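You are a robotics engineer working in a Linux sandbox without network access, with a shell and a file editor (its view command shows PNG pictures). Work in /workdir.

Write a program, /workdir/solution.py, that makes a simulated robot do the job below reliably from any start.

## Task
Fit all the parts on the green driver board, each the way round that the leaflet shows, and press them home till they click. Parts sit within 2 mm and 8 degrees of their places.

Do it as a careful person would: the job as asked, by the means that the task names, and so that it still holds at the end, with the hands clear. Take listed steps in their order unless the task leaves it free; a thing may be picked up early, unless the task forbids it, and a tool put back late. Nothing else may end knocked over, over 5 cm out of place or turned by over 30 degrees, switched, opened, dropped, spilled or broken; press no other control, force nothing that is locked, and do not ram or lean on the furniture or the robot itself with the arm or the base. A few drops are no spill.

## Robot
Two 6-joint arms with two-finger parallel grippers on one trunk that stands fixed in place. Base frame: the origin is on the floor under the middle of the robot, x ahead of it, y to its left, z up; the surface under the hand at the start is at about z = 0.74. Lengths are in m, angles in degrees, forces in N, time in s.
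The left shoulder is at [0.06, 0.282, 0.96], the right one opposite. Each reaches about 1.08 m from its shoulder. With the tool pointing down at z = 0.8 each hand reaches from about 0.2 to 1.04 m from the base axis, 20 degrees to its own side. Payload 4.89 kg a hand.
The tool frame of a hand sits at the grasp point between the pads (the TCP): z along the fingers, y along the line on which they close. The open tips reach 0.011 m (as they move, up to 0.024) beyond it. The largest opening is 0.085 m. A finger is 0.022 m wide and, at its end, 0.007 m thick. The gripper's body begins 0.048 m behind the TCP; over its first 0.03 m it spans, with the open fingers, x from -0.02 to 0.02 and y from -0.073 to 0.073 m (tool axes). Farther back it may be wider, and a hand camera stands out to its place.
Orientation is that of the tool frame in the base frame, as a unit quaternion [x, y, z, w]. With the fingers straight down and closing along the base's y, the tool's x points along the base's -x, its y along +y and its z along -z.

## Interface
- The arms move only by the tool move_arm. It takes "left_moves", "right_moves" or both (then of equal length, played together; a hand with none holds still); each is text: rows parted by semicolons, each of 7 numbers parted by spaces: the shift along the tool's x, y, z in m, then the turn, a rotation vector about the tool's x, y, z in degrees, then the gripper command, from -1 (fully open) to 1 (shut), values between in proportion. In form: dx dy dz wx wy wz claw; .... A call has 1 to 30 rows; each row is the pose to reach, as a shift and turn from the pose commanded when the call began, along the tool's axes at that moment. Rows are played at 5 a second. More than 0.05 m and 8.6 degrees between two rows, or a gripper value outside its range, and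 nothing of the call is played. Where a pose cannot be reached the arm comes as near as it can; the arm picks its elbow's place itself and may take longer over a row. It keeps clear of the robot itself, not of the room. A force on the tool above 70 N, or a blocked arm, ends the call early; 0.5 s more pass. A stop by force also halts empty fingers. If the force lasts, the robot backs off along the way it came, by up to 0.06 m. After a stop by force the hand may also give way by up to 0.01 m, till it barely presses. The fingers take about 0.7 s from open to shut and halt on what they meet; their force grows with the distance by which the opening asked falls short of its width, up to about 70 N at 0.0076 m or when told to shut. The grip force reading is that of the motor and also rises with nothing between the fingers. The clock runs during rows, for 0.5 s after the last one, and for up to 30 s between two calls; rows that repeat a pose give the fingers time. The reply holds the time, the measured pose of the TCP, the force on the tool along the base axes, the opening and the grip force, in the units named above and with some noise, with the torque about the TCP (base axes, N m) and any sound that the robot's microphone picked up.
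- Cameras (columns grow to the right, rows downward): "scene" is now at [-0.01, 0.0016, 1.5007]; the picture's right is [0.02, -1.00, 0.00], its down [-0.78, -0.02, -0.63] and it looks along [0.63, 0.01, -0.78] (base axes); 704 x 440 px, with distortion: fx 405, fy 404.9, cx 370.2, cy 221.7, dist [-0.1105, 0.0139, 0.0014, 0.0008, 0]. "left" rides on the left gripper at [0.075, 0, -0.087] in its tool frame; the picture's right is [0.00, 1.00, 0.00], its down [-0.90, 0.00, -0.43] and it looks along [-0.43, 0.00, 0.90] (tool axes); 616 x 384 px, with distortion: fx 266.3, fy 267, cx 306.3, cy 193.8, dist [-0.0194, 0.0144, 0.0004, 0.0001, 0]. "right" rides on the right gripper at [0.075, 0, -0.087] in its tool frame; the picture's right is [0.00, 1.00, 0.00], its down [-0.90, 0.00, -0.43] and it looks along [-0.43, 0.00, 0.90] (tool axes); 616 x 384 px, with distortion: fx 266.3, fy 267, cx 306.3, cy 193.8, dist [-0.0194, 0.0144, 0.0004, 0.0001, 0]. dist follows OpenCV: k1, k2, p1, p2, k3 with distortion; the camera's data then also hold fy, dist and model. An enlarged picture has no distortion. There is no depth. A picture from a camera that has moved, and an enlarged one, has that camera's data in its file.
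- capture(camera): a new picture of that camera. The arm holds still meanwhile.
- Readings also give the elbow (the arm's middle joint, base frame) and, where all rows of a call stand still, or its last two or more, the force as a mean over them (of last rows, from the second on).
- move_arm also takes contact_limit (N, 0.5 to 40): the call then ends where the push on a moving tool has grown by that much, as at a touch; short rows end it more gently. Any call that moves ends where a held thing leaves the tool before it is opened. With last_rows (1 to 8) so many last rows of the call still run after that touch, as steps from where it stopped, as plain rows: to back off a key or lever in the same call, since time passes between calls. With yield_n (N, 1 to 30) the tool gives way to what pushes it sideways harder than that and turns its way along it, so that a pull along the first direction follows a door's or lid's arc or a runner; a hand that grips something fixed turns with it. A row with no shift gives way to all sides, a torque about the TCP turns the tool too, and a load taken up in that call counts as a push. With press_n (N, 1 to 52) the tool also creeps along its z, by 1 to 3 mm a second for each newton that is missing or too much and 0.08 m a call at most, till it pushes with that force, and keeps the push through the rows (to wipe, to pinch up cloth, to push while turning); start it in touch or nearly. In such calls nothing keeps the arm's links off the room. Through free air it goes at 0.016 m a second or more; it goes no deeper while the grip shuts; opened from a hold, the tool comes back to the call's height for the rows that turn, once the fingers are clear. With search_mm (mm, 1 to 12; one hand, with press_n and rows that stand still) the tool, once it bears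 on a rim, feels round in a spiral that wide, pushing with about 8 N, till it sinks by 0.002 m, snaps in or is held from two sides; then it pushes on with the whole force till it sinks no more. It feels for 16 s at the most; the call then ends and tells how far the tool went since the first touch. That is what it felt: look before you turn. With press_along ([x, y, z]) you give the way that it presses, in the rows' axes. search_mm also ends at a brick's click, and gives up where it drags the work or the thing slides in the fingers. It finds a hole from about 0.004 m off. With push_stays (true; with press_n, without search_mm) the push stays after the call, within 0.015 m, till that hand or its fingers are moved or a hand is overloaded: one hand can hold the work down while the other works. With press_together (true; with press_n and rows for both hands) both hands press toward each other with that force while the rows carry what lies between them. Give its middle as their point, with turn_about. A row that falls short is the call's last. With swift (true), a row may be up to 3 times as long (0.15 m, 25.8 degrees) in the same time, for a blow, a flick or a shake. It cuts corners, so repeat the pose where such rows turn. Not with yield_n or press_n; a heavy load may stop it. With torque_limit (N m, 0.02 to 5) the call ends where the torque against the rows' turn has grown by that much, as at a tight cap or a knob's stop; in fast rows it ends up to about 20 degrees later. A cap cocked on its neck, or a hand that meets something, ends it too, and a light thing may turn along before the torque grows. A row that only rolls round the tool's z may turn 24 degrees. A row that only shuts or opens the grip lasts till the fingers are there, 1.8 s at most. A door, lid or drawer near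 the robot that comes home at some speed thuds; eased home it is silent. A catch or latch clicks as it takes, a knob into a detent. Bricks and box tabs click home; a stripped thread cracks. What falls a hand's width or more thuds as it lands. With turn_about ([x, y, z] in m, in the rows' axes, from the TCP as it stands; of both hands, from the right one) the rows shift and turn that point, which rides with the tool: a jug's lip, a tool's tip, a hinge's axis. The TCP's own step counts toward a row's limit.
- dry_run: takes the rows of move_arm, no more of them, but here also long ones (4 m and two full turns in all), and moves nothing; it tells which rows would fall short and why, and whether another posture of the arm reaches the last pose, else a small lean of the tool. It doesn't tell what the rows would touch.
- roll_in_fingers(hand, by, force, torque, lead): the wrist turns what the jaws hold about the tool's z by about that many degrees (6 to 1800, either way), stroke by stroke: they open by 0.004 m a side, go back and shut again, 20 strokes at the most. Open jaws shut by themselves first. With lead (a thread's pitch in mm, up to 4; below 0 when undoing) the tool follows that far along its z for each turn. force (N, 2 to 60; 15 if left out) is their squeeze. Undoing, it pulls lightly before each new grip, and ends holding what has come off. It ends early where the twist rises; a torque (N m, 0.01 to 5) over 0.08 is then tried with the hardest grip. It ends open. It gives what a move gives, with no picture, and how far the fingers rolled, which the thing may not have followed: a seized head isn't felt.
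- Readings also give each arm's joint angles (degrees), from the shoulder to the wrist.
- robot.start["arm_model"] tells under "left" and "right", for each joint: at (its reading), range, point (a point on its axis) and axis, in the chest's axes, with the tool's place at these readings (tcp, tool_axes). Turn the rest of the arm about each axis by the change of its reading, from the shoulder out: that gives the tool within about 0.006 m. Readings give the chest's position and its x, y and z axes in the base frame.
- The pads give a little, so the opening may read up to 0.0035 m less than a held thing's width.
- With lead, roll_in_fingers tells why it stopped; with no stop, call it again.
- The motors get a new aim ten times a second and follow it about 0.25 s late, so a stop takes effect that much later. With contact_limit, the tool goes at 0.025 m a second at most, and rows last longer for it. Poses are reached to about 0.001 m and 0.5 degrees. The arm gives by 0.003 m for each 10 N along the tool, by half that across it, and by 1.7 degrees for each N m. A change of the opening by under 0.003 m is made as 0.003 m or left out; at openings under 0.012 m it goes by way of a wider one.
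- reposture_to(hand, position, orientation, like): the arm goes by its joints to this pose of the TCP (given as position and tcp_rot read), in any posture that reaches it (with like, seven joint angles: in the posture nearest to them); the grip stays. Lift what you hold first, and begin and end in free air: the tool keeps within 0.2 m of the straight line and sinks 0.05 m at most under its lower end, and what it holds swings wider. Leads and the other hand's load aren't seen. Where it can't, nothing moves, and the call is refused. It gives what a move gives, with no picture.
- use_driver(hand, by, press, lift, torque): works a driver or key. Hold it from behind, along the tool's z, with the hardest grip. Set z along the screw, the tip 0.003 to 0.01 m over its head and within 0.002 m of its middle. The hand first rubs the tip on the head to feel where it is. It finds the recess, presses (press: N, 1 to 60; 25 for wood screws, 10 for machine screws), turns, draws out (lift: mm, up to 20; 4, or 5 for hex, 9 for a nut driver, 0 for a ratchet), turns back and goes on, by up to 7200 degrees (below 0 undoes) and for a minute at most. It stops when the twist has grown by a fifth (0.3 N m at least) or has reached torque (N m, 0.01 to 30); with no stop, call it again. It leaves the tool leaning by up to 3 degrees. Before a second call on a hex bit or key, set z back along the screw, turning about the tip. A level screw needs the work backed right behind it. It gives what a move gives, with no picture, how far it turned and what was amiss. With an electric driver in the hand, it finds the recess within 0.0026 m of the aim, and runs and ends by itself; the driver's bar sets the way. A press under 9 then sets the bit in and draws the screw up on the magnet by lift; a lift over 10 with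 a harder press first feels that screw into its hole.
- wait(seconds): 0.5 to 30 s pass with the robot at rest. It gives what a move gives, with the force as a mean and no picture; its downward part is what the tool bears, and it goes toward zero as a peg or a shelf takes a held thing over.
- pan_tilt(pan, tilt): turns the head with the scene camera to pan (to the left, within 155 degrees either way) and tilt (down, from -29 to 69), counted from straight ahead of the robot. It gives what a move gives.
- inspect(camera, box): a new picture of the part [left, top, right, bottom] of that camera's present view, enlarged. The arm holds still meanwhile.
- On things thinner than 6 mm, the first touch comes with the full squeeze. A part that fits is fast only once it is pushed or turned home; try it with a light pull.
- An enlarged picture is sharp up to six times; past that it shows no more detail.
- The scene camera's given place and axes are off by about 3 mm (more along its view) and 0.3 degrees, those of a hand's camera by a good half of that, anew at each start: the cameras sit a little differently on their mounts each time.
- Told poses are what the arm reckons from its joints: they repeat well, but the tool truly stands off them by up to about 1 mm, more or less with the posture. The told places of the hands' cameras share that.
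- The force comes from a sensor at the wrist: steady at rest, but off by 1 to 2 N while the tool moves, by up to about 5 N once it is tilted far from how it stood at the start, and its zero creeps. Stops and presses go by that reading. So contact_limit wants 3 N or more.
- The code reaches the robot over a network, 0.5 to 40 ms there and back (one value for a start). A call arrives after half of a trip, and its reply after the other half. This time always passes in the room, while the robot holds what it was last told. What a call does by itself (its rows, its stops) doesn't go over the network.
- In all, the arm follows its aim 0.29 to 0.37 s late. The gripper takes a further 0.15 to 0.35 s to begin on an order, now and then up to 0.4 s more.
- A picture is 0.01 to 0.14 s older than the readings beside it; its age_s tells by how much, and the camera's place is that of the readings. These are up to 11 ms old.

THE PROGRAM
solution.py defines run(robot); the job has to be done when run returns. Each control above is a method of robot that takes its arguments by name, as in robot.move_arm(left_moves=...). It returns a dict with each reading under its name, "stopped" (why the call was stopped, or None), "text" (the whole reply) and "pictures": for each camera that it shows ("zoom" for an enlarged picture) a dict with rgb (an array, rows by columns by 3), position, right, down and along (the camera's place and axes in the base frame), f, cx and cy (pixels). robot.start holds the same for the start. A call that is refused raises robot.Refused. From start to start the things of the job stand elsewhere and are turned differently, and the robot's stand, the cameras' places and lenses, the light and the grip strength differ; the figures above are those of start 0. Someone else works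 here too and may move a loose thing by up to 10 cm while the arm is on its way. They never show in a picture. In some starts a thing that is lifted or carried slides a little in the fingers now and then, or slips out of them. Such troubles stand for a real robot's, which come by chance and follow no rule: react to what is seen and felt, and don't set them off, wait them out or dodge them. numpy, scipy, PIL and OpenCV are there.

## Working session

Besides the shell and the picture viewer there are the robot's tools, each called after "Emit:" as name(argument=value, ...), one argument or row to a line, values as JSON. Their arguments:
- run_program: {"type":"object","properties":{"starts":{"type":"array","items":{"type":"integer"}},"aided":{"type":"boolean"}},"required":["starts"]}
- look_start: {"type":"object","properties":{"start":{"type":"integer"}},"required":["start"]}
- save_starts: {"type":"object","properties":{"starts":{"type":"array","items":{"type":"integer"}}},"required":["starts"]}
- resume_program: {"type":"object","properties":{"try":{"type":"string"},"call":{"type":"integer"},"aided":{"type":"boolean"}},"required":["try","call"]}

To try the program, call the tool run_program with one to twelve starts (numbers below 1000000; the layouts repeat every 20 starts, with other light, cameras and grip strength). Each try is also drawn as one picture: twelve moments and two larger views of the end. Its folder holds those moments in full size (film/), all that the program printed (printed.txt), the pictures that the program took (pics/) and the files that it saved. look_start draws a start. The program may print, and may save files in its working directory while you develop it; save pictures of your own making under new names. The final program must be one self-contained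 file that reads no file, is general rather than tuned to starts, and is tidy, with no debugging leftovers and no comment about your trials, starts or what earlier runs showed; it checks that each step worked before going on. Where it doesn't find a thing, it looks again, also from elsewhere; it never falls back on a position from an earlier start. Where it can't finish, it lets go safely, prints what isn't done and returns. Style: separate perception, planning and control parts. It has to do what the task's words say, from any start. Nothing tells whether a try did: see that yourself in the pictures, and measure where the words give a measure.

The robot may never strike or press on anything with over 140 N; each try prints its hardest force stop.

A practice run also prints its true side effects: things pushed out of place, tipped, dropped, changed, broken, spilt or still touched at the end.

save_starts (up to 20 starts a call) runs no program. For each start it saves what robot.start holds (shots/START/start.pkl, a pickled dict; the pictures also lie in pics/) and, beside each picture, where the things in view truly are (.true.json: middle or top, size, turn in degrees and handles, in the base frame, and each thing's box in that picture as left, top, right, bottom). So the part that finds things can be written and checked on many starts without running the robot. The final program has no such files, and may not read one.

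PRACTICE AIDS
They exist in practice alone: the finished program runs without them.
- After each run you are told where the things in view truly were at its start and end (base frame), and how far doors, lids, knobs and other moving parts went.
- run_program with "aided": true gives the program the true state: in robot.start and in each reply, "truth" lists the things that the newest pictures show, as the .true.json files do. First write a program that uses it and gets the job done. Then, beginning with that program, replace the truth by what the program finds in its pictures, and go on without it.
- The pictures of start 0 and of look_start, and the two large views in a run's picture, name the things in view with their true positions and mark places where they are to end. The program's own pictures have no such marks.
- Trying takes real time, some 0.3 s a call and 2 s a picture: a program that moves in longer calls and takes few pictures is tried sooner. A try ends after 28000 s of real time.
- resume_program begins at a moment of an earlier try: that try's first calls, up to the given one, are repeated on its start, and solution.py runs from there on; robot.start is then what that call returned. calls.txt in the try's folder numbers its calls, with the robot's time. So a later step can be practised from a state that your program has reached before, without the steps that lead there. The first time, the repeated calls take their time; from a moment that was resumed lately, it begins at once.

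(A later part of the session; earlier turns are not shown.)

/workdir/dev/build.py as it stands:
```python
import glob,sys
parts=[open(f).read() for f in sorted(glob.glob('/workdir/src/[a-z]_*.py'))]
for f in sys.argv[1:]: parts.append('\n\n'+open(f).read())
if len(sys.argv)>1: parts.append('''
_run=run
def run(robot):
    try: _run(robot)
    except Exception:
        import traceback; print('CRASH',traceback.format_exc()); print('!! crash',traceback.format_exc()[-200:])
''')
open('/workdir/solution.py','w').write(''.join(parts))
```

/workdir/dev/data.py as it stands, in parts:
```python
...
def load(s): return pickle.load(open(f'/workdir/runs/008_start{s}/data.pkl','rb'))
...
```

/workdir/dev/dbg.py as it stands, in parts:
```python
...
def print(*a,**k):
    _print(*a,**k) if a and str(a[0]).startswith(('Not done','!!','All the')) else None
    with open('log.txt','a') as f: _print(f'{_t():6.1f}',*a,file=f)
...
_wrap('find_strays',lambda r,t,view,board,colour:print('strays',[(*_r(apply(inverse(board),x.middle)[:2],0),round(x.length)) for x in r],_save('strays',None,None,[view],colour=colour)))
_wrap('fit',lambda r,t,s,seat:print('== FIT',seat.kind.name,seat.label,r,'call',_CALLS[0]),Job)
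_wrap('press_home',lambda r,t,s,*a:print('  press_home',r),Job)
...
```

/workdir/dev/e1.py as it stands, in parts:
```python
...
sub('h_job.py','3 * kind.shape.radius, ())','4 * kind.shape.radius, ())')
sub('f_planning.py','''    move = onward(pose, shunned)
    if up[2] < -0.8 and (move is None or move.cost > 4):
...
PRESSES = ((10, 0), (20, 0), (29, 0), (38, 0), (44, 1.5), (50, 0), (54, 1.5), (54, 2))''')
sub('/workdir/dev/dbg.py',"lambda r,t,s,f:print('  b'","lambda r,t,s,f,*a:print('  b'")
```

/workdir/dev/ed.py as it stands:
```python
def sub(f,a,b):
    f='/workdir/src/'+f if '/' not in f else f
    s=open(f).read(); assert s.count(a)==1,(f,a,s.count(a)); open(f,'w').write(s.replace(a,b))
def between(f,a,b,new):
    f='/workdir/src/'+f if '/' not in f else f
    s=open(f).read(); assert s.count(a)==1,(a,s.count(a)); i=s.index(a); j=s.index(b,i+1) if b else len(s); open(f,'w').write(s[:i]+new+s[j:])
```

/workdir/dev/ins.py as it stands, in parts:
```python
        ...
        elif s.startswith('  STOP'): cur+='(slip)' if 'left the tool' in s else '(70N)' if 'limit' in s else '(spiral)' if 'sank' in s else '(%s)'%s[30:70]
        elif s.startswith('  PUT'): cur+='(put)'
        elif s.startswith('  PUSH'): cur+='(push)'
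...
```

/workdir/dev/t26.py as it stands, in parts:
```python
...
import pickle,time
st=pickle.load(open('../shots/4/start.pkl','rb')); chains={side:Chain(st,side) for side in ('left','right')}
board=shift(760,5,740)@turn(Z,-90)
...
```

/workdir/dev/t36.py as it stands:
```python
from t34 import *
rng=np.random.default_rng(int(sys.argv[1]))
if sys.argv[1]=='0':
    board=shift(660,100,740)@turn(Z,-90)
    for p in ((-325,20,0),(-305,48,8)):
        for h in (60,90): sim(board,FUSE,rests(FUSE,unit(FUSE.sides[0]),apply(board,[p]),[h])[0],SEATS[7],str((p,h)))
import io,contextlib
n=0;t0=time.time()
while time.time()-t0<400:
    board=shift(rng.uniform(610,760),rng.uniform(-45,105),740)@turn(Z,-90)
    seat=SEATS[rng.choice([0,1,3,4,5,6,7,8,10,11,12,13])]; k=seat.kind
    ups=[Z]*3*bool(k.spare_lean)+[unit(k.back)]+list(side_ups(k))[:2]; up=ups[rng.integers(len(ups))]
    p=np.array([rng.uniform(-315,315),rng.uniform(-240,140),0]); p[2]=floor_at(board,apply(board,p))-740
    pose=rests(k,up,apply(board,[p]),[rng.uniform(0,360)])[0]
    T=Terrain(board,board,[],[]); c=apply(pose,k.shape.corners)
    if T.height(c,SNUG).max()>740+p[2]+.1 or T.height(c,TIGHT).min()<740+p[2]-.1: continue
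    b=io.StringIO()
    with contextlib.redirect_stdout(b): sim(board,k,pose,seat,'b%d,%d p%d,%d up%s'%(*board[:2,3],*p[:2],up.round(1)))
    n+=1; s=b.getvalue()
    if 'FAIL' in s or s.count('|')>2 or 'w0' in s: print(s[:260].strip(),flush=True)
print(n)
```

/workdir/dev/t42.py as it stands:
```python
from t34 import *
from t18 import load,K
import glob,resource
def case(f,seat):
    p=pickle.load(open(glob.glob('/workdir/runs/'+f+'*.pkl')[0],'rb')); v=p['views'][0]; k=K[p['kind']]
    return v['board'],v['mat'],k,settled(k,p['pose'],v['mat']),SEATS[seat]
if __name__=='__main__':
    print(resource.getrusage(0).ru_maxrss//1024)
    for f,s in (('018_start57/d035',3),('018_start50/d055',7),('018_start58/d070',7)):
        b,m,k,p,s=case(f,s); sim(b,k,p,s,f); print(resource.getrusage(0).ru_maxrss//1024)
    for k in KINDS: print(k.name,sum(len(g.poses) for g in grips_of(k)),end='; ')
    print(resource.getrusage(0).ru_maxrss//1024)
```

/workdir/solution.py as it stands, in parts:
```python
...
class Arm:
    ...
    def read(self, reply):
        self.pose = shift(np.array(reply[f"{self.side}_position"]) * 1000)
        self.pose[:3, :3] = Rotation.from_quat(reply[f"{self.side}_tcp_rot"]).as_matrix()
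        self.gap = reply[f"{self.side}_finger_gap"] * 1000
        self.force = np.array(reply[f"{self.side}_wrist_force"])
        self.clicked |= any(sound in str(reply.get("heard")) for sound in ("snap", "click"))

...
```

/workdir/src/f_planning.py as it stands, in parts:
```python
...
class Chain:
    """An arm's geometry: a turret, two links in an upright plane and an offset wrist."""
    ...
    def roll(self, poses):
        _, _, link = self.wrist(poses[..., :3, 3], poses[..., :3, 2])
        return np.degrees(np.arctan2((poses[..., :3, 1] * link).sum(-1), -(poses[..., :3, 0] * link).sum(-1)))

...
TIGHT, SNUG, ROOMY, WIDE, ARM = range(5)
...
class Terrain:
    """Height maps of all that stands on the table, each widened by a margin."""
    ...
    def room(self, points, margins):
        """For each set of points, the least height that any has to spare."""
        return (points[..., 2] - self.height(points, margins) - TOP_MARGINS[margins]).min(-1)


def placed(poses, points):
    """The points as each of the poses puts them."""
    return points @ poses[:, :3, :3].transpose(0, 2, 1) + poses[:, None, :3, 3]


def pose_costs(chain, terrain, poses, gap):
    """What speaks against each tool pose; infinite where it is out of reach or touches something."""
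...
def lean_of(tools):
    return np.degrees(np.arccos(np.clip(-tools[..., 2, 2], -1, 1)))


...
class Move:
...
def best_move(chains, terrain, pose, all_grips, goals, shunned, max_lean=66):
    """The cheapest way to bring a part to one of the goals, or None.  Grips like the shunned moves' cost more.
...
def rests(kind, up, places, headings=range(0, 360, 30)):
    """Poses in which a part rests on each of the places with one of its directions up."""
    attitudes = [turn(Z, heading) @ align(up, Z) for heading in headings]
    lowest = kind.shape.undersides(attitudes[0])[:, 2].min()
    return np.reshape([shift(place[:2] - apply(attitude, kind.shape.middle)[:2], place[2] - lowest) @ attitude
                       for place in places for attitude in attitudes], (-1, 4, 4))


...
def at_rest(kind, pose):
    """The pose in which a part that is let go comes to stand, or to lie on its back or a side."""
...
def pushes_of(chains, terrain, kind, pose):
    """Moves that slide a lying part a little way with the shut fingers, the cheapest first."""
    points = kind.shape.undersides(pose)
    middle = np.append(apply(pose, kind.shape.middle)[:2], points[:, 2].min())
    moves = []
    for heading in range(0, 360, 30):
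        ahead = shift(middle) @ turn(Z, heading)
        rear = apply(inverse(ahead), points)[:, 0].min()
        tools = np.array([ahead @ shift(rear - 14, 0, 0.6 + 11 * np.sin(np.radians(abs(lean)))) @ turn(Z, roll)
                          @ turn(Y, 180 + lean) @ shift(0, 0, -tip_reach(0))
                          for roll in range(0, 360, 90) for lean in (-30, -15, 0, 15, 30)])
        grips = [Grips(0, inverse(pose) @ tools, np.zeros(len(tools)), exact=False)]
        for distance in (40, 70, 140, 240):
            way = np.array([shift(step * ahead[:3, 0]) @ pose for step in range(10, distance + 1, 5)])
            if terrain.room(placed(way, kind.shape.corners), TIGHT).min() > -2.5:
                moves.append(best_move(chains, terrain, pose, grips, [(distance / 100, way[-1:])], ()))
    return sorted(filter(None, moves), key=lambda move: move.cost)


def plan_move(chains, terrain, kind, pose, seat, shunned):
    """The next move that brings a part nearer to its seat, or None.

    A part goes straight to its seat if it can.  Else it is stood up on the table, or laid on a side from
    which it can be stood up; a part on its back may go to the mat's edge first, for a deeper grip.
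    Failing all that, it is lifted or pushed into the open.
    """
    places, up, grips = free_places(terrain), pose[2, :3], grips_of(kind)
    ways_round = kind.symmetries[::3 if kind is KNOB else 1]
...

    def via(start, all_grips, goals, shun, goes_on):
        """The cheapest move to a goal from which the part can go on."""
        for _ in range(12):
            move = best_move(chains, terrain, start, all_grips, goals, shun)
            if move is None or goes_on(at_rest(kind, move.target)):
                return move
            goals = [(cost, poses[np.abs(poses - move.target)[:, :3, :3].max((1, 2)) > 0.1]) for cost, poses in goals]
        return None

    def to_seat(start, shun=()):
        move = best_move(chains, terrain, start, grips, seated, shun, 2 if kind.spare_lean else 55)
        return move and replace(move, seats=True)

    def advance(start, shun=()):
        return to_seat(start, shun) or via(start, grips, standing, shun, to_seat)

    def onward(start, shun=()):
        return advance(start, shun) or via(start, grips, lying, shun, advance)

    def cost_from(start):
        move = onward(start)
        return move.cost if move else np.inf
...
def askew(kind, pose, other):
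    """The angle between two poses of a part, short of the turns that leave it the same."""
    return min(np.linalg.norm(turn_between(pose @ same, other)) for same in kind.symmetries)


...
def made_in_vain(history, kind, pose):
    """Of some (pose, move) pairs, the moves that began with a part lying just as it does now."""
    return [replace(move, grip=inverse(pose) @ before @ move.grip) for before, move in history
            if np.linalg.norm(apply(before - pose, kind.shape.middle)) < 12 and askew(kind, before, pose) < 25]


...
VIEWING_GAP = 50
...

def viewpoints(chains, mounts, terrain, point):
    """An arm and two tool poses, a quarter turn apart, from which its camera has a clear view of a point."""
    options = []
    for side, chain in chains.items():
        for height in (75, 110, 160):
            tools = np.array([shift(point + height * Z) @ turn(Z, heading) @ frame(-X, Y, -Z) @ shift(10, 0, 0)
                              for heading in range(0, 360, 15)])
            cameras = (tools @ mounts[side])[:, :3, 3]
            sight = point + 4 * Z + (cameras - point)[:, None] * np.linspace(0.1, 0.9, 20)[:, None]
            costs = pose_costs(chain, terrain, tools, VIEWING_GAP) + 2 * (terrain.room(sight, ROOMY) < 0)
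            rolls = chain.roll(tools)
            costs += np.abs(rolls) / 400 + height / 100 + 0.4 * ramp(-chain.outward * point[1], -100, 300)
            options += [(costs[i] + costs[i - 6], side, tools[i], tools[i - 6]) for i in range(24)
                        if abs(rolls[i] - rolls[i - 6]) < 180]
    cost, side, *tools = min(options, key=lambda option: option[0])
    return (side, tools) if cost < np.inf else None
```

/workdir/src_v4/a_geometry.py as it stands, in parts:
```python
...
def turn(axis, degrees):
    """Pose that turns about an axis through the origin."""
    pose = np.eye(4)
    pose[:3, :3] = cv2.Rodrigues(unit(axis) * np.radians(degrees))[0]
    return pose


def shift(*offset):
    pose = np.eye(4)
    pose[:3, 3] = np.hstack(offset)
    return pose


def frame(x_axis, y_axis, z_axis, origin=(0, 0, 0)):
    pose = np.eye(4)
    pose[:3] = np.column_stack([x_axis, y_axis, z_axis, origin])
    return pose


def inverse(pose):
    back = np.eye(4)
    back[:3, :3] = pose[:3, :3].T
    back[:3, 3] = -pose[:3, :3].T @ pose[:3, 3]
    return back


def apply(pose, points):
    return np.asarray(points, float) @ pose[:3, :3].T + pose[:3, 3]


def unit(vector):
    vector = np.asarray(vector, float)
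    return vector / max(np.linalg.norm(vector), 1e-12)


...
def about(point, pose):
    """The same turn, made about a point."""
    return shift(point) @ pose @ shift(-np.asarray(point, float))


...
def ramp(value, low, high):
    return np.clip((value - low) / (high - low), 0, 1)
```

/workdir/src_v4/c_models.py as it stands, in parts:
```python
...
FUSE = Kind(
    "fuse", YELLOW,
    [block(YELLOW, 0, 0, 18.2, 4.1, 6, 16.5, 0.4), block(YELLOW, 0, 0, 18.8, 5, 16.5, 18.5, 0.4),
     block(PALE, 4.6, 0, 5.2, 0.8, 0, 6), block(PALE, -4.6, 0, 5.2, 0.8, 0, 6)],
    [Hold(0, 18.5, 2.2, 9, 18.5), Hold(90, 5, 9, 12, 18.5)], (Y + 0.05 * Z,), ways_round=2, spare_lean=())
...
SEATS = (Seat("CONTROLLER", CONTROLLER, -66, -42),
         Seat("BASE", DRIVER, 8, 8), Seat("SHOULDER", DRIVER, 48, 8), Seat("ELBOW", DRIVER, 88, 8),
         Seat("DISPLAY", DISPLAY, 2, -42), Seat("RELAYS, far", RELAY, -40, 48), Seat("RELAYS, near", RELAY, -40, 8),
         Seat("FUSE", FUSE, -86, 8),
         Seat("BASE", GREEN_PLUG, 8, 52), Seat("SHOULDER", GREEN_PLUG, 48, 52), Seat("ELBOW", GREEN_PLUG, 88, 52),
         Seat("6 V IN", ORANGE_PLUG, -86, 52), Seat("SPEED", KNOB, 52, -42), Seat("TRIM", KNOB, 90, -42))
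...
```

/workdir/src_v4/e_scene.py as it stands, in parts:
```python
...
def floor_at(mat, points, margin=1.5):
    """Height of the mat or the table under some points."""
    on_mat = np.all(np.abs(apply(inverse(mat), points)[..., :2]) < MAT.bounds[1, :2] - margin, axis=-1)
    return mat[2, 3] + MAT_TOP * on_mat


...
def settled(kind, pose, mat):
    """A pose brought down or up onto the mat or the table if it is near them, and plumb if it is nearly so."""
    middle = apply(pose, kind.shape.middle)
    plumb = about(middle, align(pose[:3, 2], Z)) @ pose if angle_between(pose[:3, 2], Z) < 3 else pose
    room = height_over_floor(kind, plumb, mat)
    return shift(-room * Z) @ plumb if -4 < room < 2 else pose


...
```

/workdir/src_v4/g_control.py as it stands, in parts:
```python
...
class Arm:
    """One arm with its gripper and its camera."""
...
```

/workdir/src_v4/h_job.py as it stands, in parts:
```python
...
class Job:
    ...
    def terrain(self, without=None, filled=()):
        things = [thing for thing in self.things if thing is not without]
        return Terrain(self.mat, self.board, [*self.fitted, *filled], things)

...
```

```bash
cd /workdir/dev && cat > tmp_ed.py <<'EOF'
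from ed import *
sub('f_planning.py','''    middle = np.append(apply(pose, kind.shape.middle)[:2], points[:, 2].min())
''','''    middle = apply(pose, kind.shape.middle)
    middle[2] = max(points[:, 2].min(), floor_at(terrain.mat, middle) + 0.2)
''')
between('f_planning.py','    def via(start, all_grips','    def advance(','''    def via(start, all_grips, goals, shun, goes_on):
        """The cheapest move to a goal from which the part can go on, if possible even when it lands a little off."""
        goals = [(cost, poses[~alike(kind, poses, start)]) for cost, poses in goals]
        doubtful = None
        for _ in range(12):
            move = best_move(chains, terrain, start, all_grips, goals, shun)
            if move is None:
                break
            end = at_rest(kind, move.target)
            if goes_on(end):
                if start is not pose or all(map(goes_on, near_misses(kind, end))):
                    return move
                doubtful = doubtful or move
            goals = [(cost, poses[np.abs(poses - move.target)[:, :3, :3].max((1, 2)) > 0.1]) for cost, poses in goals]
        return doubtful

    def to_seat(start, shun=()):
        move = best_move(chains, terrain, start, grips, seated, shun, 2 if kind.spare_lean else 35)
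        return move and replace(move, seats=True)

''')
sub('f_planning.py','''def plan_move(chains''','''def alike(kind, poses, pose):
    """Which of some poses of a part are much the same as another."""
    near = np.linalg.norm(placed(poses - pose, kind.shape.middle[None])[:, 0], axis=1) < 12
    return near & np.any([np.abs(poses @ same - pose)[:, :3, :3].max((1, 2)) < 0.25 for same in kind.symmetries], axis=0)


def near_misses(kind, pose):
    """Poses that a part which has been put down at a pose may turn out to have."""
    middle = apply(pose, kind.shape.middle)
    return [shift(way * np.array([2.5, 2.5, -0.25])) @ about(middle, turn(Z, 3 * way)) @ pose for way in (1, -1)]


def plan_move(chains''')
sub('f_planning.py','''    return [replace(move, grip=inverse(pose) @ before @ move.grip) for before, move in history
            if np.linalg.norm(apply(before - pose, kind.shape.middle)) < 12 and askew(kind, before, pose) < 25]''','''    return [replace(move, grip=inverse(pose) @ before @ move.grip) for before, move in history
            if alike(kind, before[None], pose)[0]]''')
between('f_planning.py','def viewpoints(',None,'''def viewpoints(chains, mounts, terrain, point):
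    """An arm and two tool poses, a quarter turn apart, from which its camera has a clear view of a point."""
    options = []
    for (side, chain), height, lean in itertools.product(chains.items(), (75, 110, 160), (0, 15, 30)):
        outward = shift(point) @ turn(np.cross(point - chain.base, Z), lean)
        tools = np.array([outward @ turn(Z, heading) @ frame(-X, Y, -Z, (-10, 0, height)) for heading in range(0, 360, 15)])
        cameras = (tools @ mounts[side])[:, :3, 3]
        sight = point + 4 * Z + (cameras - point)[:, None] * np.linspace(0.1, 0.9, 20)[:, None]
        costs = pose_costs(chain, terrain, tools, VIEWING_GAP) + 2 * (terrain.room(sight, ROOMY) < 0)
        rolls = chain.roll(tools)
        costs += np.abs(rolls) / 400 + height / 100 + lean / 15 + 0.4 * ramp(-chain.outward * point[1], -100, 300)
        options += [(costs[i] + costs[i - 6], side, tools[i], tools[i - 6]) for i in range(24)
                    if abs(rolls[i] - rolls[i - 6]) < 180]
    cost, side, *tools = min(options, key=lambda option: option[0])
    return (side, tools) if cost < np.inf else None
''')
EOF
python tmp_ed.py
cat > t34.py <<'EOF'
from util import *
import pickle,time,sys
st=pickle.load(open('../shots/4/start.pkl','rb')); chains={side:Chain(st,side) for side in ('left','right')}
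mounts={s:Arm(type('R',(),{'start':st}),s).mount for s in chains}
RNG=np.random.default_rng(5)
def noisy(kind,pose,board):
    m=apply(pose,kind.shape.middle)
    p=shift(*RNG.normal(0,1.2,2),0)@about(m,turn(Z,RNG.normal(0,2))@turn(np.append(RNG.normal(0,1,2),0),RNG.normal(0,1)))@pose
    return settled(kind,p,board)
def sim(board,kind,pose,seat,tag=''):
    out=[]; hist=[]
    for i in range(8):
        T=Terrain(board,board,SEATS[:SEATS.index(seat)],[])
        if viewpoints(chains,mounts,T,apply(pose,kind.shape.middle)) is None: out.append('NOVIEW FAIL')
        t=time.process_time(); m=plan_move(chains,T,kind,pose,seat,made_in_vain(hist,kind,pose))
        out.append('NONE' if m is None else '%s w%.0f%s %d/%d c%.1f (%.0f,%.0f) z%.1f %.0fs'%(m.side[0],m.width,'' if m.exact else 'L',lean_of(pose@m.grip),lean_of(m.target@m.grip),m.cost,*apply(inverse(board)@m.target,kind.shape.middle)[:2],m.target[2,2],time.process_time()-t))
        if m is None or m.seats: break
        hist.append((pose,m))
        pose=noisy(kind,at_rest(kind,m.target),board)
    print(tag,kind.name,' | '.join(out),'' if m and m.seats else '  <<<<<<<< FAIL',flush=True)
if __name__=='__main__':
    rng=np.random.default_rng(1)
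    for bx in (610,660,710,760):
      for by in (-45,105):
        board=shift(bx,by,740)@turn(Z,-90)
        for p in ((-300,rng.uniform(0,120),8),(rng.uniform(-280,-150),-100,8),(rng.uniform(-280,280),-220,0)):
            h=rng.uniform(0,360); sim(board,FUSE,noisy(FUSE,rests(FUSE,unit(FUSE.sides[0]),apply(board,[p]),[h])[0],board),SEATS[7],'%d,%d p%d,%d h%d'%(bx,by,*p[:2],h))
EOF
python t42.py | cut -c1-250; python t34.py | cut -c1-250
```

```text
86
018_start57/d035 driver l w9 0/0 c0.5 (88,8) z1.0 1s 
179
018_start50/d055 fuse l w0L 15/15 c0.5 (-261,16) z0.0 1s | l w18 2/2 c0.8 (-280,-215) z0.0 0s | r w18 57/30 c4.1 (-86,8) z1.0 0s 
211
018_start58/d070 fuse l w18 2/2 c0.6 (-140,-215) z0.0 0s | l w18 58/30 c3.3 (-86,8) z1.0 0s 
211
controller 140168; driver 73518; display 70104; relay 72864; fuse 72324; green plug 72864; orange plug 72864; knob 145280; 211
610,-45 p-300,61 h341 fuse l w18 57/29 c3.3 (-86,8) z1.0 0s 
610,-45 p-156,-100 h112 fuse l w18 52/35 c3.4 (-86,8) z1.0 0s 
610,-45 p-199,-220 h152 fuse l w18 1/2 c0.7 (-210,-215) z0.0 1s | l w18 52/35 c3.6 (-86,8) z1.0 0s 
610,105 p-300,99 h9 fuse l w18 52/35 c4.1 (-86,8) z1.0 0s 
610,105 p-226,-100 h271 fuse l w18 1/2 c0.9 (-70,-215) z0.0 1s | l w18 56/29 c3.2 (-86,8) z1.0 0s 
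610,105 p27,-220 h193 fuse l w18 1/2 c0.9 (-0,-215) z0.0 1s | l w18 51/35 c3.3 (-86,8) z1.0 0s 
660,-45 p-300,39 h163 fuse l w18 2/2 c1.6 (-280,-215) z0.0 1s | l w18 56/29 c3.5 (-86,8) z1.0 0s 
660,-45 p-177,-100 h48 fuse l w18 1/2 c0.7 (-140,-215) z0.0 0s | l w18 58/29 c3.5 (-86,8) z1.0 0s 
660,-45 p-110,-220 h145 fuse l w18 51/35 c3.2 (-86,8) z1.0 0s 
660,105 p-300,24 h100 fuse l w0L 15/15 c0.5 (-261,23) z0.1 1s | l w18 7/7 c2.0 (-140,-215) z0.0 0s | l w18 52/35 c3.6 (-86,8) z1.0 0s 
660,105 p-245,-100 h174 fuse l w18 1/2 c1.0 (-210,-215) z0.0 2s | l w18 57/29 c3.4 (-86,8) z1.0 0s 
660,105 p140,-220 h353 fuse r w18 57/29 c3.4 (-86,8) z1.0 0s 
710,-45 p-300,115 h99 fuse l w0L 15/15 c0.5 (-259,118) z0.0 1s | l w18 2/2 c1.0 (-210,-215) z0.0 1s | l w18 57/29 c3.4 (-86,8) z1.0 0s 
710,-45 p-185,-100 h57 fuse l w18 53/35 c3.9 (-86,8) z1.0 0s 
710,-45 p23,-220 h349 fuse r w18 58/29 c3.3 (-86,8) z1.0 0s 
710,105 p-300,61 h279 fuse l w0L 15/15 c0.5 (-258,62) z0.0 2s | l w18 1/2 c0.9 (-280,-215) z0.0 1s | l w18 56/29 c3.3 (-86,8) z1.0 0s 
710,105 p-264,-100 h220 fuse l w18 2/2 c0.8 (-280,-215) z0.0 1s | l w18 57/29 c3.9 (-86,8) z1.0 0s 
710,105 p69,-220 h330 fuse l w18 57/29 c3.6 (-86,8) z1.0 0s 
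760,-45 p-300,4 h22 fuse l w18 52/35 c3.7 (-86,8) z1.0 0s 
760,-45 p-211,-100 h230 fuse l w18 52/35 c3.6 (-86,8) z1.0 0s 
760,-45 p-22,-220 h306 fuse l w18 57/29 c3.4 (-86,8) z1.0 0s 
760,105 p-300,71 h183 fuse l w18 2/2 c0.9 (-280,-215) z0.0 1s | l w18 57/29 c3.3 (-86,8) z1.0 0s 
760,105 p-246,-100 h183 fuse l w18 2/2 c0.7 (-280,-215) z0.0 1s | l w18 57/29 c3.3 (-86,8) z1.0 0s 
760,105 p190,-220 h271 fuse r w18 51/35 c3.8 (-86,8) z1.0 0s 
```

```bash
cd /workdir/dev && (python t36.py 11 > ../tmp/s11.txt 2>&1 & python t36.py 12 > ../tmp/s12.txt 2>&1; wait); cat ../tmp/s11.txt ../tmp/s12.txt | cut -c1-260
```

```text
b679,-43 p-35,-211 up[ 0.  0. -1.] display r w28 0/0 c1.0 (-70,-155) z-1.0 3s | l w28 60/40 c4.2 (-70,-215) z0.2 1s | l w28 54/25 c1.3 (-70,-215) z1.0 0s | l w28 0/0 c0.7 (2,-42) z1.0 0s
b712,36 p-190,-26 up[ 0.  0. -1.] display l w28 0/0 c1.0 (-210,-155) z-1.0 4s | l w28 5/5 c0.7 (-210,-155) z-1.0 3s | l w28 60/40 c4.0 (-210,-215) z0.2 1s | l w28 54/25 c1.1 (-210,-215) z1.0 1s | l w28 0/0 c0.7 (2,-42) z1.0 0s
b687,63 p255,85 up[0. 1. 0.] fuse r w0L 0/0 c0.4 (295,85) z0.0 1s | r w18 3/2 c1.2 (280,-215) z0.0 2s | r w18 51/35 c3.5 (-86,8) z1.0 0s
247
b619,95 p234,-84 up[ 0.  0. -1.] display r w28 0/0 c0.9 (210,-155) z-1.0 4s | r w28 4/4 c0.7 (210,-155) z-1.0 4s | r w28 59/40 c3.9 (140,-215) z0.2 1s | r w28 54/25 c1.1 (140,-215) z1.0 1s | r w28 0/0 c0.6 (2,-42) z1.0 0s
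b618,23 p-251,96 up[0. 1. 0.] knob l w17 0/0 c0.4 (-210,-215) z0.0 3s | l w17 2/0 c0.1 (-210,-215) z0.0 3s | l w17 25/65 c2.4 (-210,-215) z1.0 2s | l w17 0/0 c0.5 (90,-42) z1.0 1s
b666,59 p175,-96 up[ 0.  0. -1.] display r w28 0/0 c0.9 (210,-155) z-1.0 3s | r w28 5/5 c0.7 (210,-155) z-1.0 3s | r w28 59/40 c3.9 (210,-215) z0.2 1s | r w28 58/19 c1.1 (210,-215) z1.0 0s | r w28 0/0 c0.7 (2,-42) z1.0 0s
b618,-39 p137,37 up[0. 1. 0.] fuse r w0L 30/30 c2.8 (138,-103) z0.0 1s | r w18 2/2 c0.8 (140,-215) z0.0 0s | r w18 51/35 c3.4 (-86,8) z1.0 0s
252
```

```bash
cd /workdir/dev && python - <<'EOF'
from ed import *
sub('/workdir/dev/ins.py',"        elif s.startswith('  PUT')","        elif s.startswith('  reply'): cur+='(%s)'%s[10:60].upper()\n        elif s.startswith('  travel failed'): cur+='(TRAVELFAIL)'\n        elif s.startswith('  PUT')")
sub('/workdir/dev/dbg.py',"r,'call',_CALLS[0]),Job)","r,'call',_CALLS[0],'MB',__import__('resource').getrusage(0).ru_maxrss//1024),Job)")
EOF
python build.py dbg.py && python -c "import ast;ast.parse(open('/workdir/solution.py').read())"
```

```text
(no output)
```

Emit:
run_program(
  starts=[61,62,70,76,77,78],
)

```text
start 61: the program ran to its end; ended at 997 s after 532 calls; force stops 1, the hardest at 70 N; side effects: none; picture: runs/019_start61/film.png
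truly, at the start (base frame, m): red driver module middle [0.737, -0.08, 0.755], turned -48.0 degrees; red driver module middle [0.781, -0.05, 0.755], turned -94.0 degrees; red driver module middle [0.656, -0.166, 0.755], turned 85.0 degrees; blue relay middle [0.774, 0.231, 0.756], turned 178.0 degrees; blue relay middle [0.733, 0.329, 0.756], turned 115.0 degrees; yellow blade fuse middle [0.786, 0.369, 0.75], turned -21.0 degrees; green terminal plug middle [0.661, -0.098, 0.754], turned 143.0 degrees; green terminal plug middle [0.764, 0.006, 0.754], turned -122.0 degrees; green terminal plug middle [0.788, -0.128, 0.754], turned -143.0 degrees; orange terminal plug middle [0.789, 0.295, 0.753], turned 40.0 degrees; folded teal t-shirt middle [0.665, -0.337, 0.771], turned -89.0 degrees; folded teal t-shirt middle [0.668, -0.333, 0.75], turned -91.0 degrees; teal t-shirt middle [0.655, 0.579, 0.779], its own corners (two of the hem, then the upper outer ends) [[0.65, 0.498, 0.746], [0.632, 0.574, 0.745], [0.753, 0.595, 0.745], [0.582, 0.518, 0.747]], the middle of its top edge [0.708, 0.671, 0.746], 17% lying open; white basket middle [0.665, 0.57, 0.78], turned 0.0 degrees; green driver board middle [0.66, 0.105, 0.767], turned -90.0 degrees; driver board leaflet middle [0.928, 0.105, 0.873], turned -90.0 degrees
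truly, at the end (base frame, m): controller module middle [0.618, 0.173, 0.778], turned -90.0 degrees; red driver module middle [0.668, 0.097, 0.781], turned -90.0 degrees; red driver module middle [0.668, 0.057, 0.781], turned -90.0 degrees; red driver module middle [0.668, 0.017, 0.781], turned -90.0 degrees; display module middle [0.618, 0.103, 0.777], turned -90.0 degrees; blue relay middle [0.668, 0.145, 0.782], turned -90.0 degrees; blue relay middle [0.708, 0.145, 0.782], turned 90.0 degrees; yellow blade fuse middle [0.668, 0.191, 0.779], turned 90.0 degrees; green terminal plug middle [0.712, 0.097, 0.78], turned -89.0 degrees; green terminal plug middle [0.712, 0.057, 0.779], turned -90.0 degrees; green terminal plug middle [0.712, 0.017, 0.779], turned -90.0 degrees; orange terminal plug middle [0.712, 0.191, 0.779], turned -90.0 degrees; black knob middle [0.618, 0.015, 0.784], turned 67.0 degrees; black knob middle [0.618, 0.053, 0.784], turned 12.0 degrees; teal t-shirt middle [0.655, 0.579, 0.779], its own corners (two of the hem, then the upper outer ends) [[0.65, 0.498, 0.746], [0.632, 0.574, 0.745], [0.753, 0.595, 0.745], [0.582, 0.518, 0.747]], the middle of its top edge [0.708, 0.671, 0.746], 17% lying open; folded teal t-shirt middle [0.665, -0.337, 0.771], turned -89.0 degrees
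All the parts are home.

start 62: the program ran to its end; ended at 956 s after 543 calls; force stops 1, the hardest at 70 N; side effects: none; picture: runs/019_start62/film.png
truly, at the start (base frame, m): controller module middle [0.593, 0.151, 0.755], turned -85.0 degrees; red driver module middle [0.653, -0.154, 0.755], turned -21.0 degrees; red driver module middle [0.845, -0.089, 0.755], turned 6.0 degrees; red driver module middle [0.742, -0.2, 0.755], turned 47.0 degrees; display module middle [0.578, 0.343, 0.754], turned -109.0 degrees; blue relay middle [0.729, 0.231, 0.756], turned 24.0 degrees; blue relay middle [0.829, 0.324, 0.756], turned -147.0 degrees; yellow blade fuse middle [0.846, 0.278, 0.75], turned -12.0 degrees; green terminal plug middle [0.727, -0.146, 0.754], turned 66.0 degrees; green terminal plug middle [0.825, -0.034, 0.754], turned -149.0 degrees; green terminal plug middle [0.839, -0.221, 0.754], turned -124.0 degrees; black knob middle [0.59, -0.022, 0.755], turned -115.0 degrees; black knob middle [0.507, 0.016, 0.747], turned -164.0 degrees; green driver board middle [0.71, 0.055, 0.767], turned -90.0 degrees; folded teal t-shirt middle [0.715, -0.387, 0.771], turned -89.0 degrees; grey work board middle [0.71, 0.055, 0.747], turned -90.0 degrees
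truly, at the end (base frame, m): controller module middle [0.668, 0.123, 0.777], turned -90.0 degrees; red driver module middle [0.718, -0.033, 0.781], turned -90.0 degrees; red driver module middle [0.718, 0.047, 0.781], turned -90.0 degrees; red driver module middle [0.718, 0.007, 0.781], turned -90.0 degrees; display module middle [0.668, 0.053, 0.777], turned -90.0 degrees; blue relay middle [0.758, 0.095, 0.782], turned 90.0 degrees; blue relay middle [0.718, 0.095, 0.782], turned -90.0 degrees; yellow blade fuse middle [0.718, 0.141, 0.779], turned 89.0 degrees; green terminal plug middle [0.762, 0.047, 0.78], turned -90.0 degrees; green terminal plug middle [0.762, 0.007, 0.78], turned -90.0 degrees; green terminal plug middle [0.762, -0.033, 0.779], turned -90.0 degrees; orange terminal plug middle [0.762, 0.141, 0.779], turned -91.0 degrees; black knob middle [0.668, -0.035, 0.784], turned -113.0 degrees; black knob middle [0.668, 0.003, 0.784], turned -169.0 degrees
All the parts are home.

start 70: the program ran to its end; ended at 1093 s after 575 calls; force stops 1, the hardest at 70 N; side effects: none; picture: runs/019_start70/film.png
truly, at the start (base frame, m): controller module middle [0.622, 0.099, 0.755], turned 123.0 degrees; red driver module middle [0.753, -0.248, 0.755], turned -79.0 degrees; red driver module middle [0.793, -0.198, 0.755], turned -176.0 degrees; red driver module middle [0.712, -0.283, 0.755], turned -178.0 degrees; display module middle [0.586, 0.239, 0.749], turned 37.0 degrees; blue relay middle [0.896, -0.086, 0.756], turned -91.0 degrees; blue relay middle [0.712, 0.212, 0.756], turned 0.0 degrees; yellow blade fuse middle [0.776, 0.256, 0.75], turned -99.0 degrees; green terminal plug middle [0.893, -0.252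, 0.754], turned 41.0 degrees; green terminal plug middle [0.898, 0.026, 0.754], turned -76.0 degrees; green terminal plug middle [0.797, -0.317, 0.754], turned 45.0 degrees; orange terminal plug middle [0.708, 0.135, 0.753], turned -174.0 degrees; black knob middle [0.645, -0.104, 0.755], turned 1.0 degrees; black knob middle [0.541, -0.024, 0.747], turned -123.0 degrees; folded teal t-shirt middle [0.765, -0.487, 0.771], turned -89.0 degrees; folded teal t-shirt middle [0.768, -0.483, 0.75], turned -91.0 degrees
truly, at the end (base frame, m): controller module middle [0.718, 0.023, 0.778], turned -90.0 degrees; red driver module middle [0.768, -0.053, 0.781], turned -90.0 degrees; red driver module middle [0.768, -0.133, 0.781], turned -90.0 degrees; red driver module middle [0.768, -0.093, 0.781], turned -90.0 degrees; display module middle [0.718, -0.047, 0.777], turned -90.0 degrees; blue relay middle [0.768, -0.005, 0.782], turned 90.0 degrees; blue relay middle [0.808, -0.005, 0.782], turned -90.0 degrees; yellow blade fuse middle [0.768, 0.041, 0.779], turned 90.0 degrees; green terminal plug middle [0.812, -0.133, 0.78], turned -90.0 degrees; orange terminal plug middle [0.812, 0.041, 0.779], turned -91.0 degrees; black knob middle [0.718, -0.135, 0.784], turned -4.0 degrees; black knob middle [0.718, -0.097, 0.784], turned -129.0 degrees
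All the parts are home.

start 76: the program ran to its end; ended at 1038 s after 559 calls; force stops 0; side effects: none; picture: runs/019_start76/film.png
truly, at the start (base frame, m): controller module middle [0.627, 0.123, 0.755], turned 31.0 degrees; red driver module middle [0.644, -0.213, 0.755], turned -130.0 degrees; red driver module middle [0.722, -0.263, 0.755], turned -156.0 degrees; red driver module middle [0.861, -0.319, 0.755], turned -31.0 degrees; display module middle [0.561, 0.266, 0.749], turned -50.0 degrees; blue relay middle [0.821, 0.118, 0.756], turned 74.0 degrees; blue relay middle [0.661, 0.206, 0.756], turned 18.0 degrees; yellow blade fuse middle [0.794, 0.229, 0.75], turned 46.0 degrees; green terminal plug middle [0.81, 0.057, 0.754], turned 90.0 degrees; green terminal plug middle [0.848, -0.198, 0.754], turned 168.0 degrees; green terminal plug middle [0.797, -0.287, 0.754], turned -55.0 degrees; orange terminal plug middle [0.718, 0.161, 0.753], turned -171.0 degrees; black knob middle [0.513, -0.2, 0.747], turned -78.0 degrees; folded teal t-shirt middle [0.716, -0.487, 0.771], turned -89.0 degrees; folded teal t-shirt middle [0.719, -0.483, 0.75], turned -91.0 degrees; green driver board middle [0.71, -0.045, 0.767], turned -90.0 degrees
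truly, at the end (base frame, m): controller module middle [0.668, 0.023, 0.778], turned -90.0 degrees; red driver module middle [0.718, -0.093, 0.781], turned -90.0 degrees; red driver module middle [0.718, -0.133, 0.781], turned -90.0 degrees; red driver module middle [0.718, -0.053, 0.781], turned -90.0 degrees; display module middle [0.668, -0.047, 0.777], turned -90.0 degrees; blue relay middle [0.718, -0.005, 0.782], turned 90.0 degrees; blue relay middle [0.758, -0.005, 0.782], turned -90.0 degrees; yellow blade fuse middle [0.718, 0.041, 0.779], turned 90.0 degrees; green terminal plug middle [0.762, -0.093, 0.779], turned -90.0 degrees; green terminal plug middle [0.762, -0.133, 0.779], turned -90.0 degrees; green terminal plug middle [0.762, -0.053, 0.779], turned -90.0 degrees; orange terminal plug middle [0.762, 0.041, 0.78], turned -90.0 degrees; black knob middle [0.668, -0.097, 0.784], turned 155.0 degrees; black knob middle [0.668, -0.135, 0.784], turned -76.0 degrees
All the parts are home.

start 77: the program ran to its end; ended at 976 s after 537 calls; force stops 0; side effects: none; picture: runs/019_start77/film.png
truly, at the start (base frame, m): controller module middle [0.501, 0.156, 0.755], turned 30.0 degrees; red driver module middle [0.54, -0.219, 0.755], turned 114.0 degrees; red driver module middle [0.749, -0.038, 0.755], turned 46.0 degrees; red driver module middle [0.618, -0.332, 0.755], turned -94.0 degrees; blue relay middle [0.722, 0.166, 0.756], turned 50.0 degrees; blue relay middle [0.589, 0.275, 0.751], turned 90.0 degrees; yellow blade fuse middle [0.686, 0.231, 0.75], turned -151.0 degrees; green terminal plug middle [0.695, -0.228, 0.754], turned -155.0 degrees; green terminal plug middle [0.582, -0.245, 0.754],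 turned 6.0 degrees; green terminal plug middle [0.703, -0.326, 0.754], turned 150.0 degrees; orange terminal plug middle [0.741, 0.107, 0.753], turned -125.0 degrees; black knob middle [0.488, -0.23, 0.755], turned 107.0 degrees; black knob middle [0.476, -0.314, 0.755], turned -10.0 degrees; folded teal t-shirt middle [0.616, -0.487, 0.771], turned -89.0 degrees; folded teal t-shirt middle [0.619, -0.483, 0.75], turned -91.0 degrees; green driver board middle [0.61, -0.045, 0.767], turned -90.0 degrees
truly, at the end (base frame, m): controller module middle [0.568, 0.023, 0.778], turned -90.0 degrees; red driver module middle [0.618, -0.093, 0.781], turned -90.0 degrees; red driver module middle [0.618, -0.133, 0.781], turned -90.0 degrees; red driver module middle [0.618, -0.053, 0.781], turned -90.0 degrees; display module middle [0.568, -0.047, 0.778], turned -90.0 degrees; blue relay middle [0.658, -0.005, 0.782], turned -90.0 degrees; blue relay middle [0.618, -0.005, 0.782], turned -90.0 degrees; yellow blade fuse middle [0.618, 0.041, 0.779], turned 90.0 degrees; green terminal plug middle [0.662, -0.093, 0.78], turned -89.0 degrees; green terminal plug middle [0.662, -0.053, 0.78], turned -90.0 degrees; green terminal plug middle [0.662, -0.133, 0.78], turned -90.0 degrees; orange terminal plug middle [0.662, 0.041, 0.779], turned -90.0 degrees; black knob middle [0.568, -0.135, 0.784], turned 101.0 degrees; black knob middle [0.568, -0.097, 0.784], turned -5.0 degrees; teal t-shirt middle [0.605, 0.429, 0.779], its own corners (two of the hem, then the upper outer ends) [[0.6, 0.349, 0.746], [0.582, 0.424, 0.745], [0.703, 0.446, 0.745], [0.532, 0.368, 0.747]], the middle of its top edge [0.658, 0.521, 0.746], 17% lying open; white basket middle [0.615, 0.42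, 0.78], turned 0.0 degrees
All the parts are home.

start 78: the program ran to its end; ended at 1064 s after 584 calls; force stops 0; side effects: none; picture: runs/019_start78/film.png
truly, at the start (base frame, m): controller module middle [0.486, 0.203, 0.755], turned -81.0 degrees; red driver module middle [0.638, -0.173, 0.755], turned 23.0 degrees; red driver module middle [0.739, -0.174, 0.755], turned 54.0 degrees; red driver module middle [0.548, -0.273, 0.755], turned 126.0 degrees; display module middle [0.413, 0.209, 0.746], turned -82.0 degrees; blue relay middle [0.634, 0.206, 0.756], turned 50.0 degrees; blue relay middle [0.72, 0.286, 0.756], turned -11.0 degrees; yellow blade fuse middle [0.733, 0.252, 0.75], turned -107.0 degrees; green terminal plug middle [0.698, -0.168, 0.754], turned -49.0 degrees; green terminal plug middle [0.734, -0.211, 0.754], turned 30.0 degrees; green terminal plug middle [0.635, -0.219, 0.754], turned 36.0 degrees; orange terminal plug middle [0.738, 0.057, 0.753], turned 71.0 degrees; black knob middle [0.506, -0.04, 0.755], turned -87.0 degrees; black knob middle [0.432, -0.094, 0.747], turned -26.0 degrees; folded teal t-shirt middle [0.615, -0.437, 0.771], turned -89.0 degrees; green driver board middle [0.61, 0.005, 0.767], turned -90.0 degrees
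truly, at the end (base frame, m): controller module middle [0.568, 0.073, 0.777], turned -90.0 degrees; red driver module middle [0.618, -0.043, 0.781], turned -90.0 degrees; red driver module middle [0.618, -0.003, 0.781], turned -90.0 degrees; red driver module middle [0.618, -0.083, 0.781], turned -90.0 degrees; display module middle [0.568, 0.003, 0.778], turned -90.0 degrees; blue relay middle [0.658, 0.045, 0.782], turned -90.0 degrees; blue relay middle [0.618, 0.045, 0.782], turned 90.0 degrees; yellow blade fuse middle [0.618, 0.091, 0.779], turned 90.0 degrees; green terminal plug middle [0.662, -0.003, 0.779], turned -90.0 degrees; green terminal plug middle [0.662, -0.043, 0.78], turned -90.0 degrees; green terminal plug middle [0.662, -0.083, 0.779], turned -90.0 degrees; orange terminal plug middle [0.662, 0.091, 0.78], turned -91.0 degrees; black knob middle [0.568, -0.085, 0.784], turned -97.0 degrees; black knob middle [0.568, -0.047, 0.784], turned -24.0 degrees; teal t-shirt middle [0.605, 0.479, 0.779], its own corners (two of the hem, then the upper outer ends) [[0.6, 0.398, 0.746], [0.582, 0.474, 0.745], [0.703, 0.495, 0.745], [0.532, 0.418, 0.747]], the middle of its top edge [0.658, 0.571, 0.746], 17% lying open; folded teal t-shirt middle [0.615, -0.437, 0.771], turned -89.0 degrees
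All the parts are home.
```

```bash
cd /workdir; python dev/ins.py 19; grep -c leant runs/019*/log.txt; grep -h "FIT knob TRIM" runs/019*/log.txt; grep -h "  reply" runs/019*/log.txt | cut -c1-200
```

```text
019_start61 cont@201:(sv)(sv) t S!31 | driv@307: t t S!20 | driv@372: t S!20 | driv@436: t S!32 | disp@483: S!34(70N)~1.1 | rela@547: t S!45 | rela@634: t t S!39 | fuse@677: S!37 | gree@740: t S!14 | gree@805: t S!12 | gree@855: t S!11 | oran@930: t S!20 | knob@959: S!16 | knob@993: S!7 
019_start62 cont@129:(sv) S(slip)(sv)!40(70N)~1.7(phT) | driv@234: t t S!29 | driv@324: t t S!11 | driv@394: t S!31 | disp@433: S!29 | rela@496: t S!42 | rela@584: t t S!45 | fuse@646: t S!14 | gree@710: t S!17 | gree@765: t S!30 | gree@818: t S!12 | oran@876: t S!18 | knob@912: S!23 | knob@951: S!16 
019_start70 cont@101:(sv) S!20 | driv@174: t S!22 | driv@244: t S!19 | driv@308: t S!32 | disp@355: S!20 | rela@413: t S!36 | rela@610: t t S(slip)(TRAVELFAIL)(sv) t t S!45 | fuse@713: L(push) L(push) S!18 | gree@798: L t S!31(70N)~-0.1 | gree@865: t S!10 | gree@949: t t S!14 | oran@1018: t S!9 | knob@1058: S!16 | knob@1087: S!18 
019_start76 cont@101:(sv) S!27 | driv@202: t t S!22 | driv@276: t S!32 | driv@393: t(moved)(sv) t S!33 | disp@453: t S!29 | rela@518: t S!49 | rela@575: t S!39 | fuse@641: t S!26 | gree@700: t S!9 | gree@800: t t S!12 | gree@902: t t S!16 | oran@965: t S!11 | knob@1002: S!15 | knob@1034: S!15 
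019_start77 cont@100:(sv) S!33 | driv@184: t S!40 | driv@269: t S!20 | driv@378: t t S!45 | disp@420: S!27 | rela@478: t S!31 | rela@569: t t S!46 | fuse@633: t S!24 | gree@694: t S!14 | gree@758: t S!13 | gree@818: t S!12 | oran@900: t t S!12 | knob@938: S!6 | knob@973: S!26 
019_start78 cont@96:(sv) S!20 | driv@231: t t S!34 | driv@307: t S!30 | driv@426: t S(slip)(TRAVELFAIL)(sv) S!12 | disp@466: S!31 | rela@527: t S!45 | rela@628: L t S!38 | fuse@689: t S!26 | gree@772: t t S!14 | gree@849: t t S!8 | gree@905: t S!10 | oran@993: t(slip)(TRAVELFAIL)(sv) t S!3 | knob@1031: S!8 | knob@1060: S!26 
runs/019_start61/log.txt:0
runs/019_start62/log.txt:0
runs/019_start70/log.txt:0
runs/019_start76/log.txt:0
runs/019_start77/log.txt:0
runs/019_start78/log.txt:0
 993.6 == FIT knob TRIM True call 531 MB 291
 951.9 == FIT knob TRIM True call 541 MB 293
1087.9 == FIT knob TRIM True call 573 MB 293
1034.7 == FIT knob TRIM True call 558 MB 291
 973.1 == FIT knob TRIM True call 536 MB 285
1060.6 == FIT knob TRIM True call 583 MB 284
```

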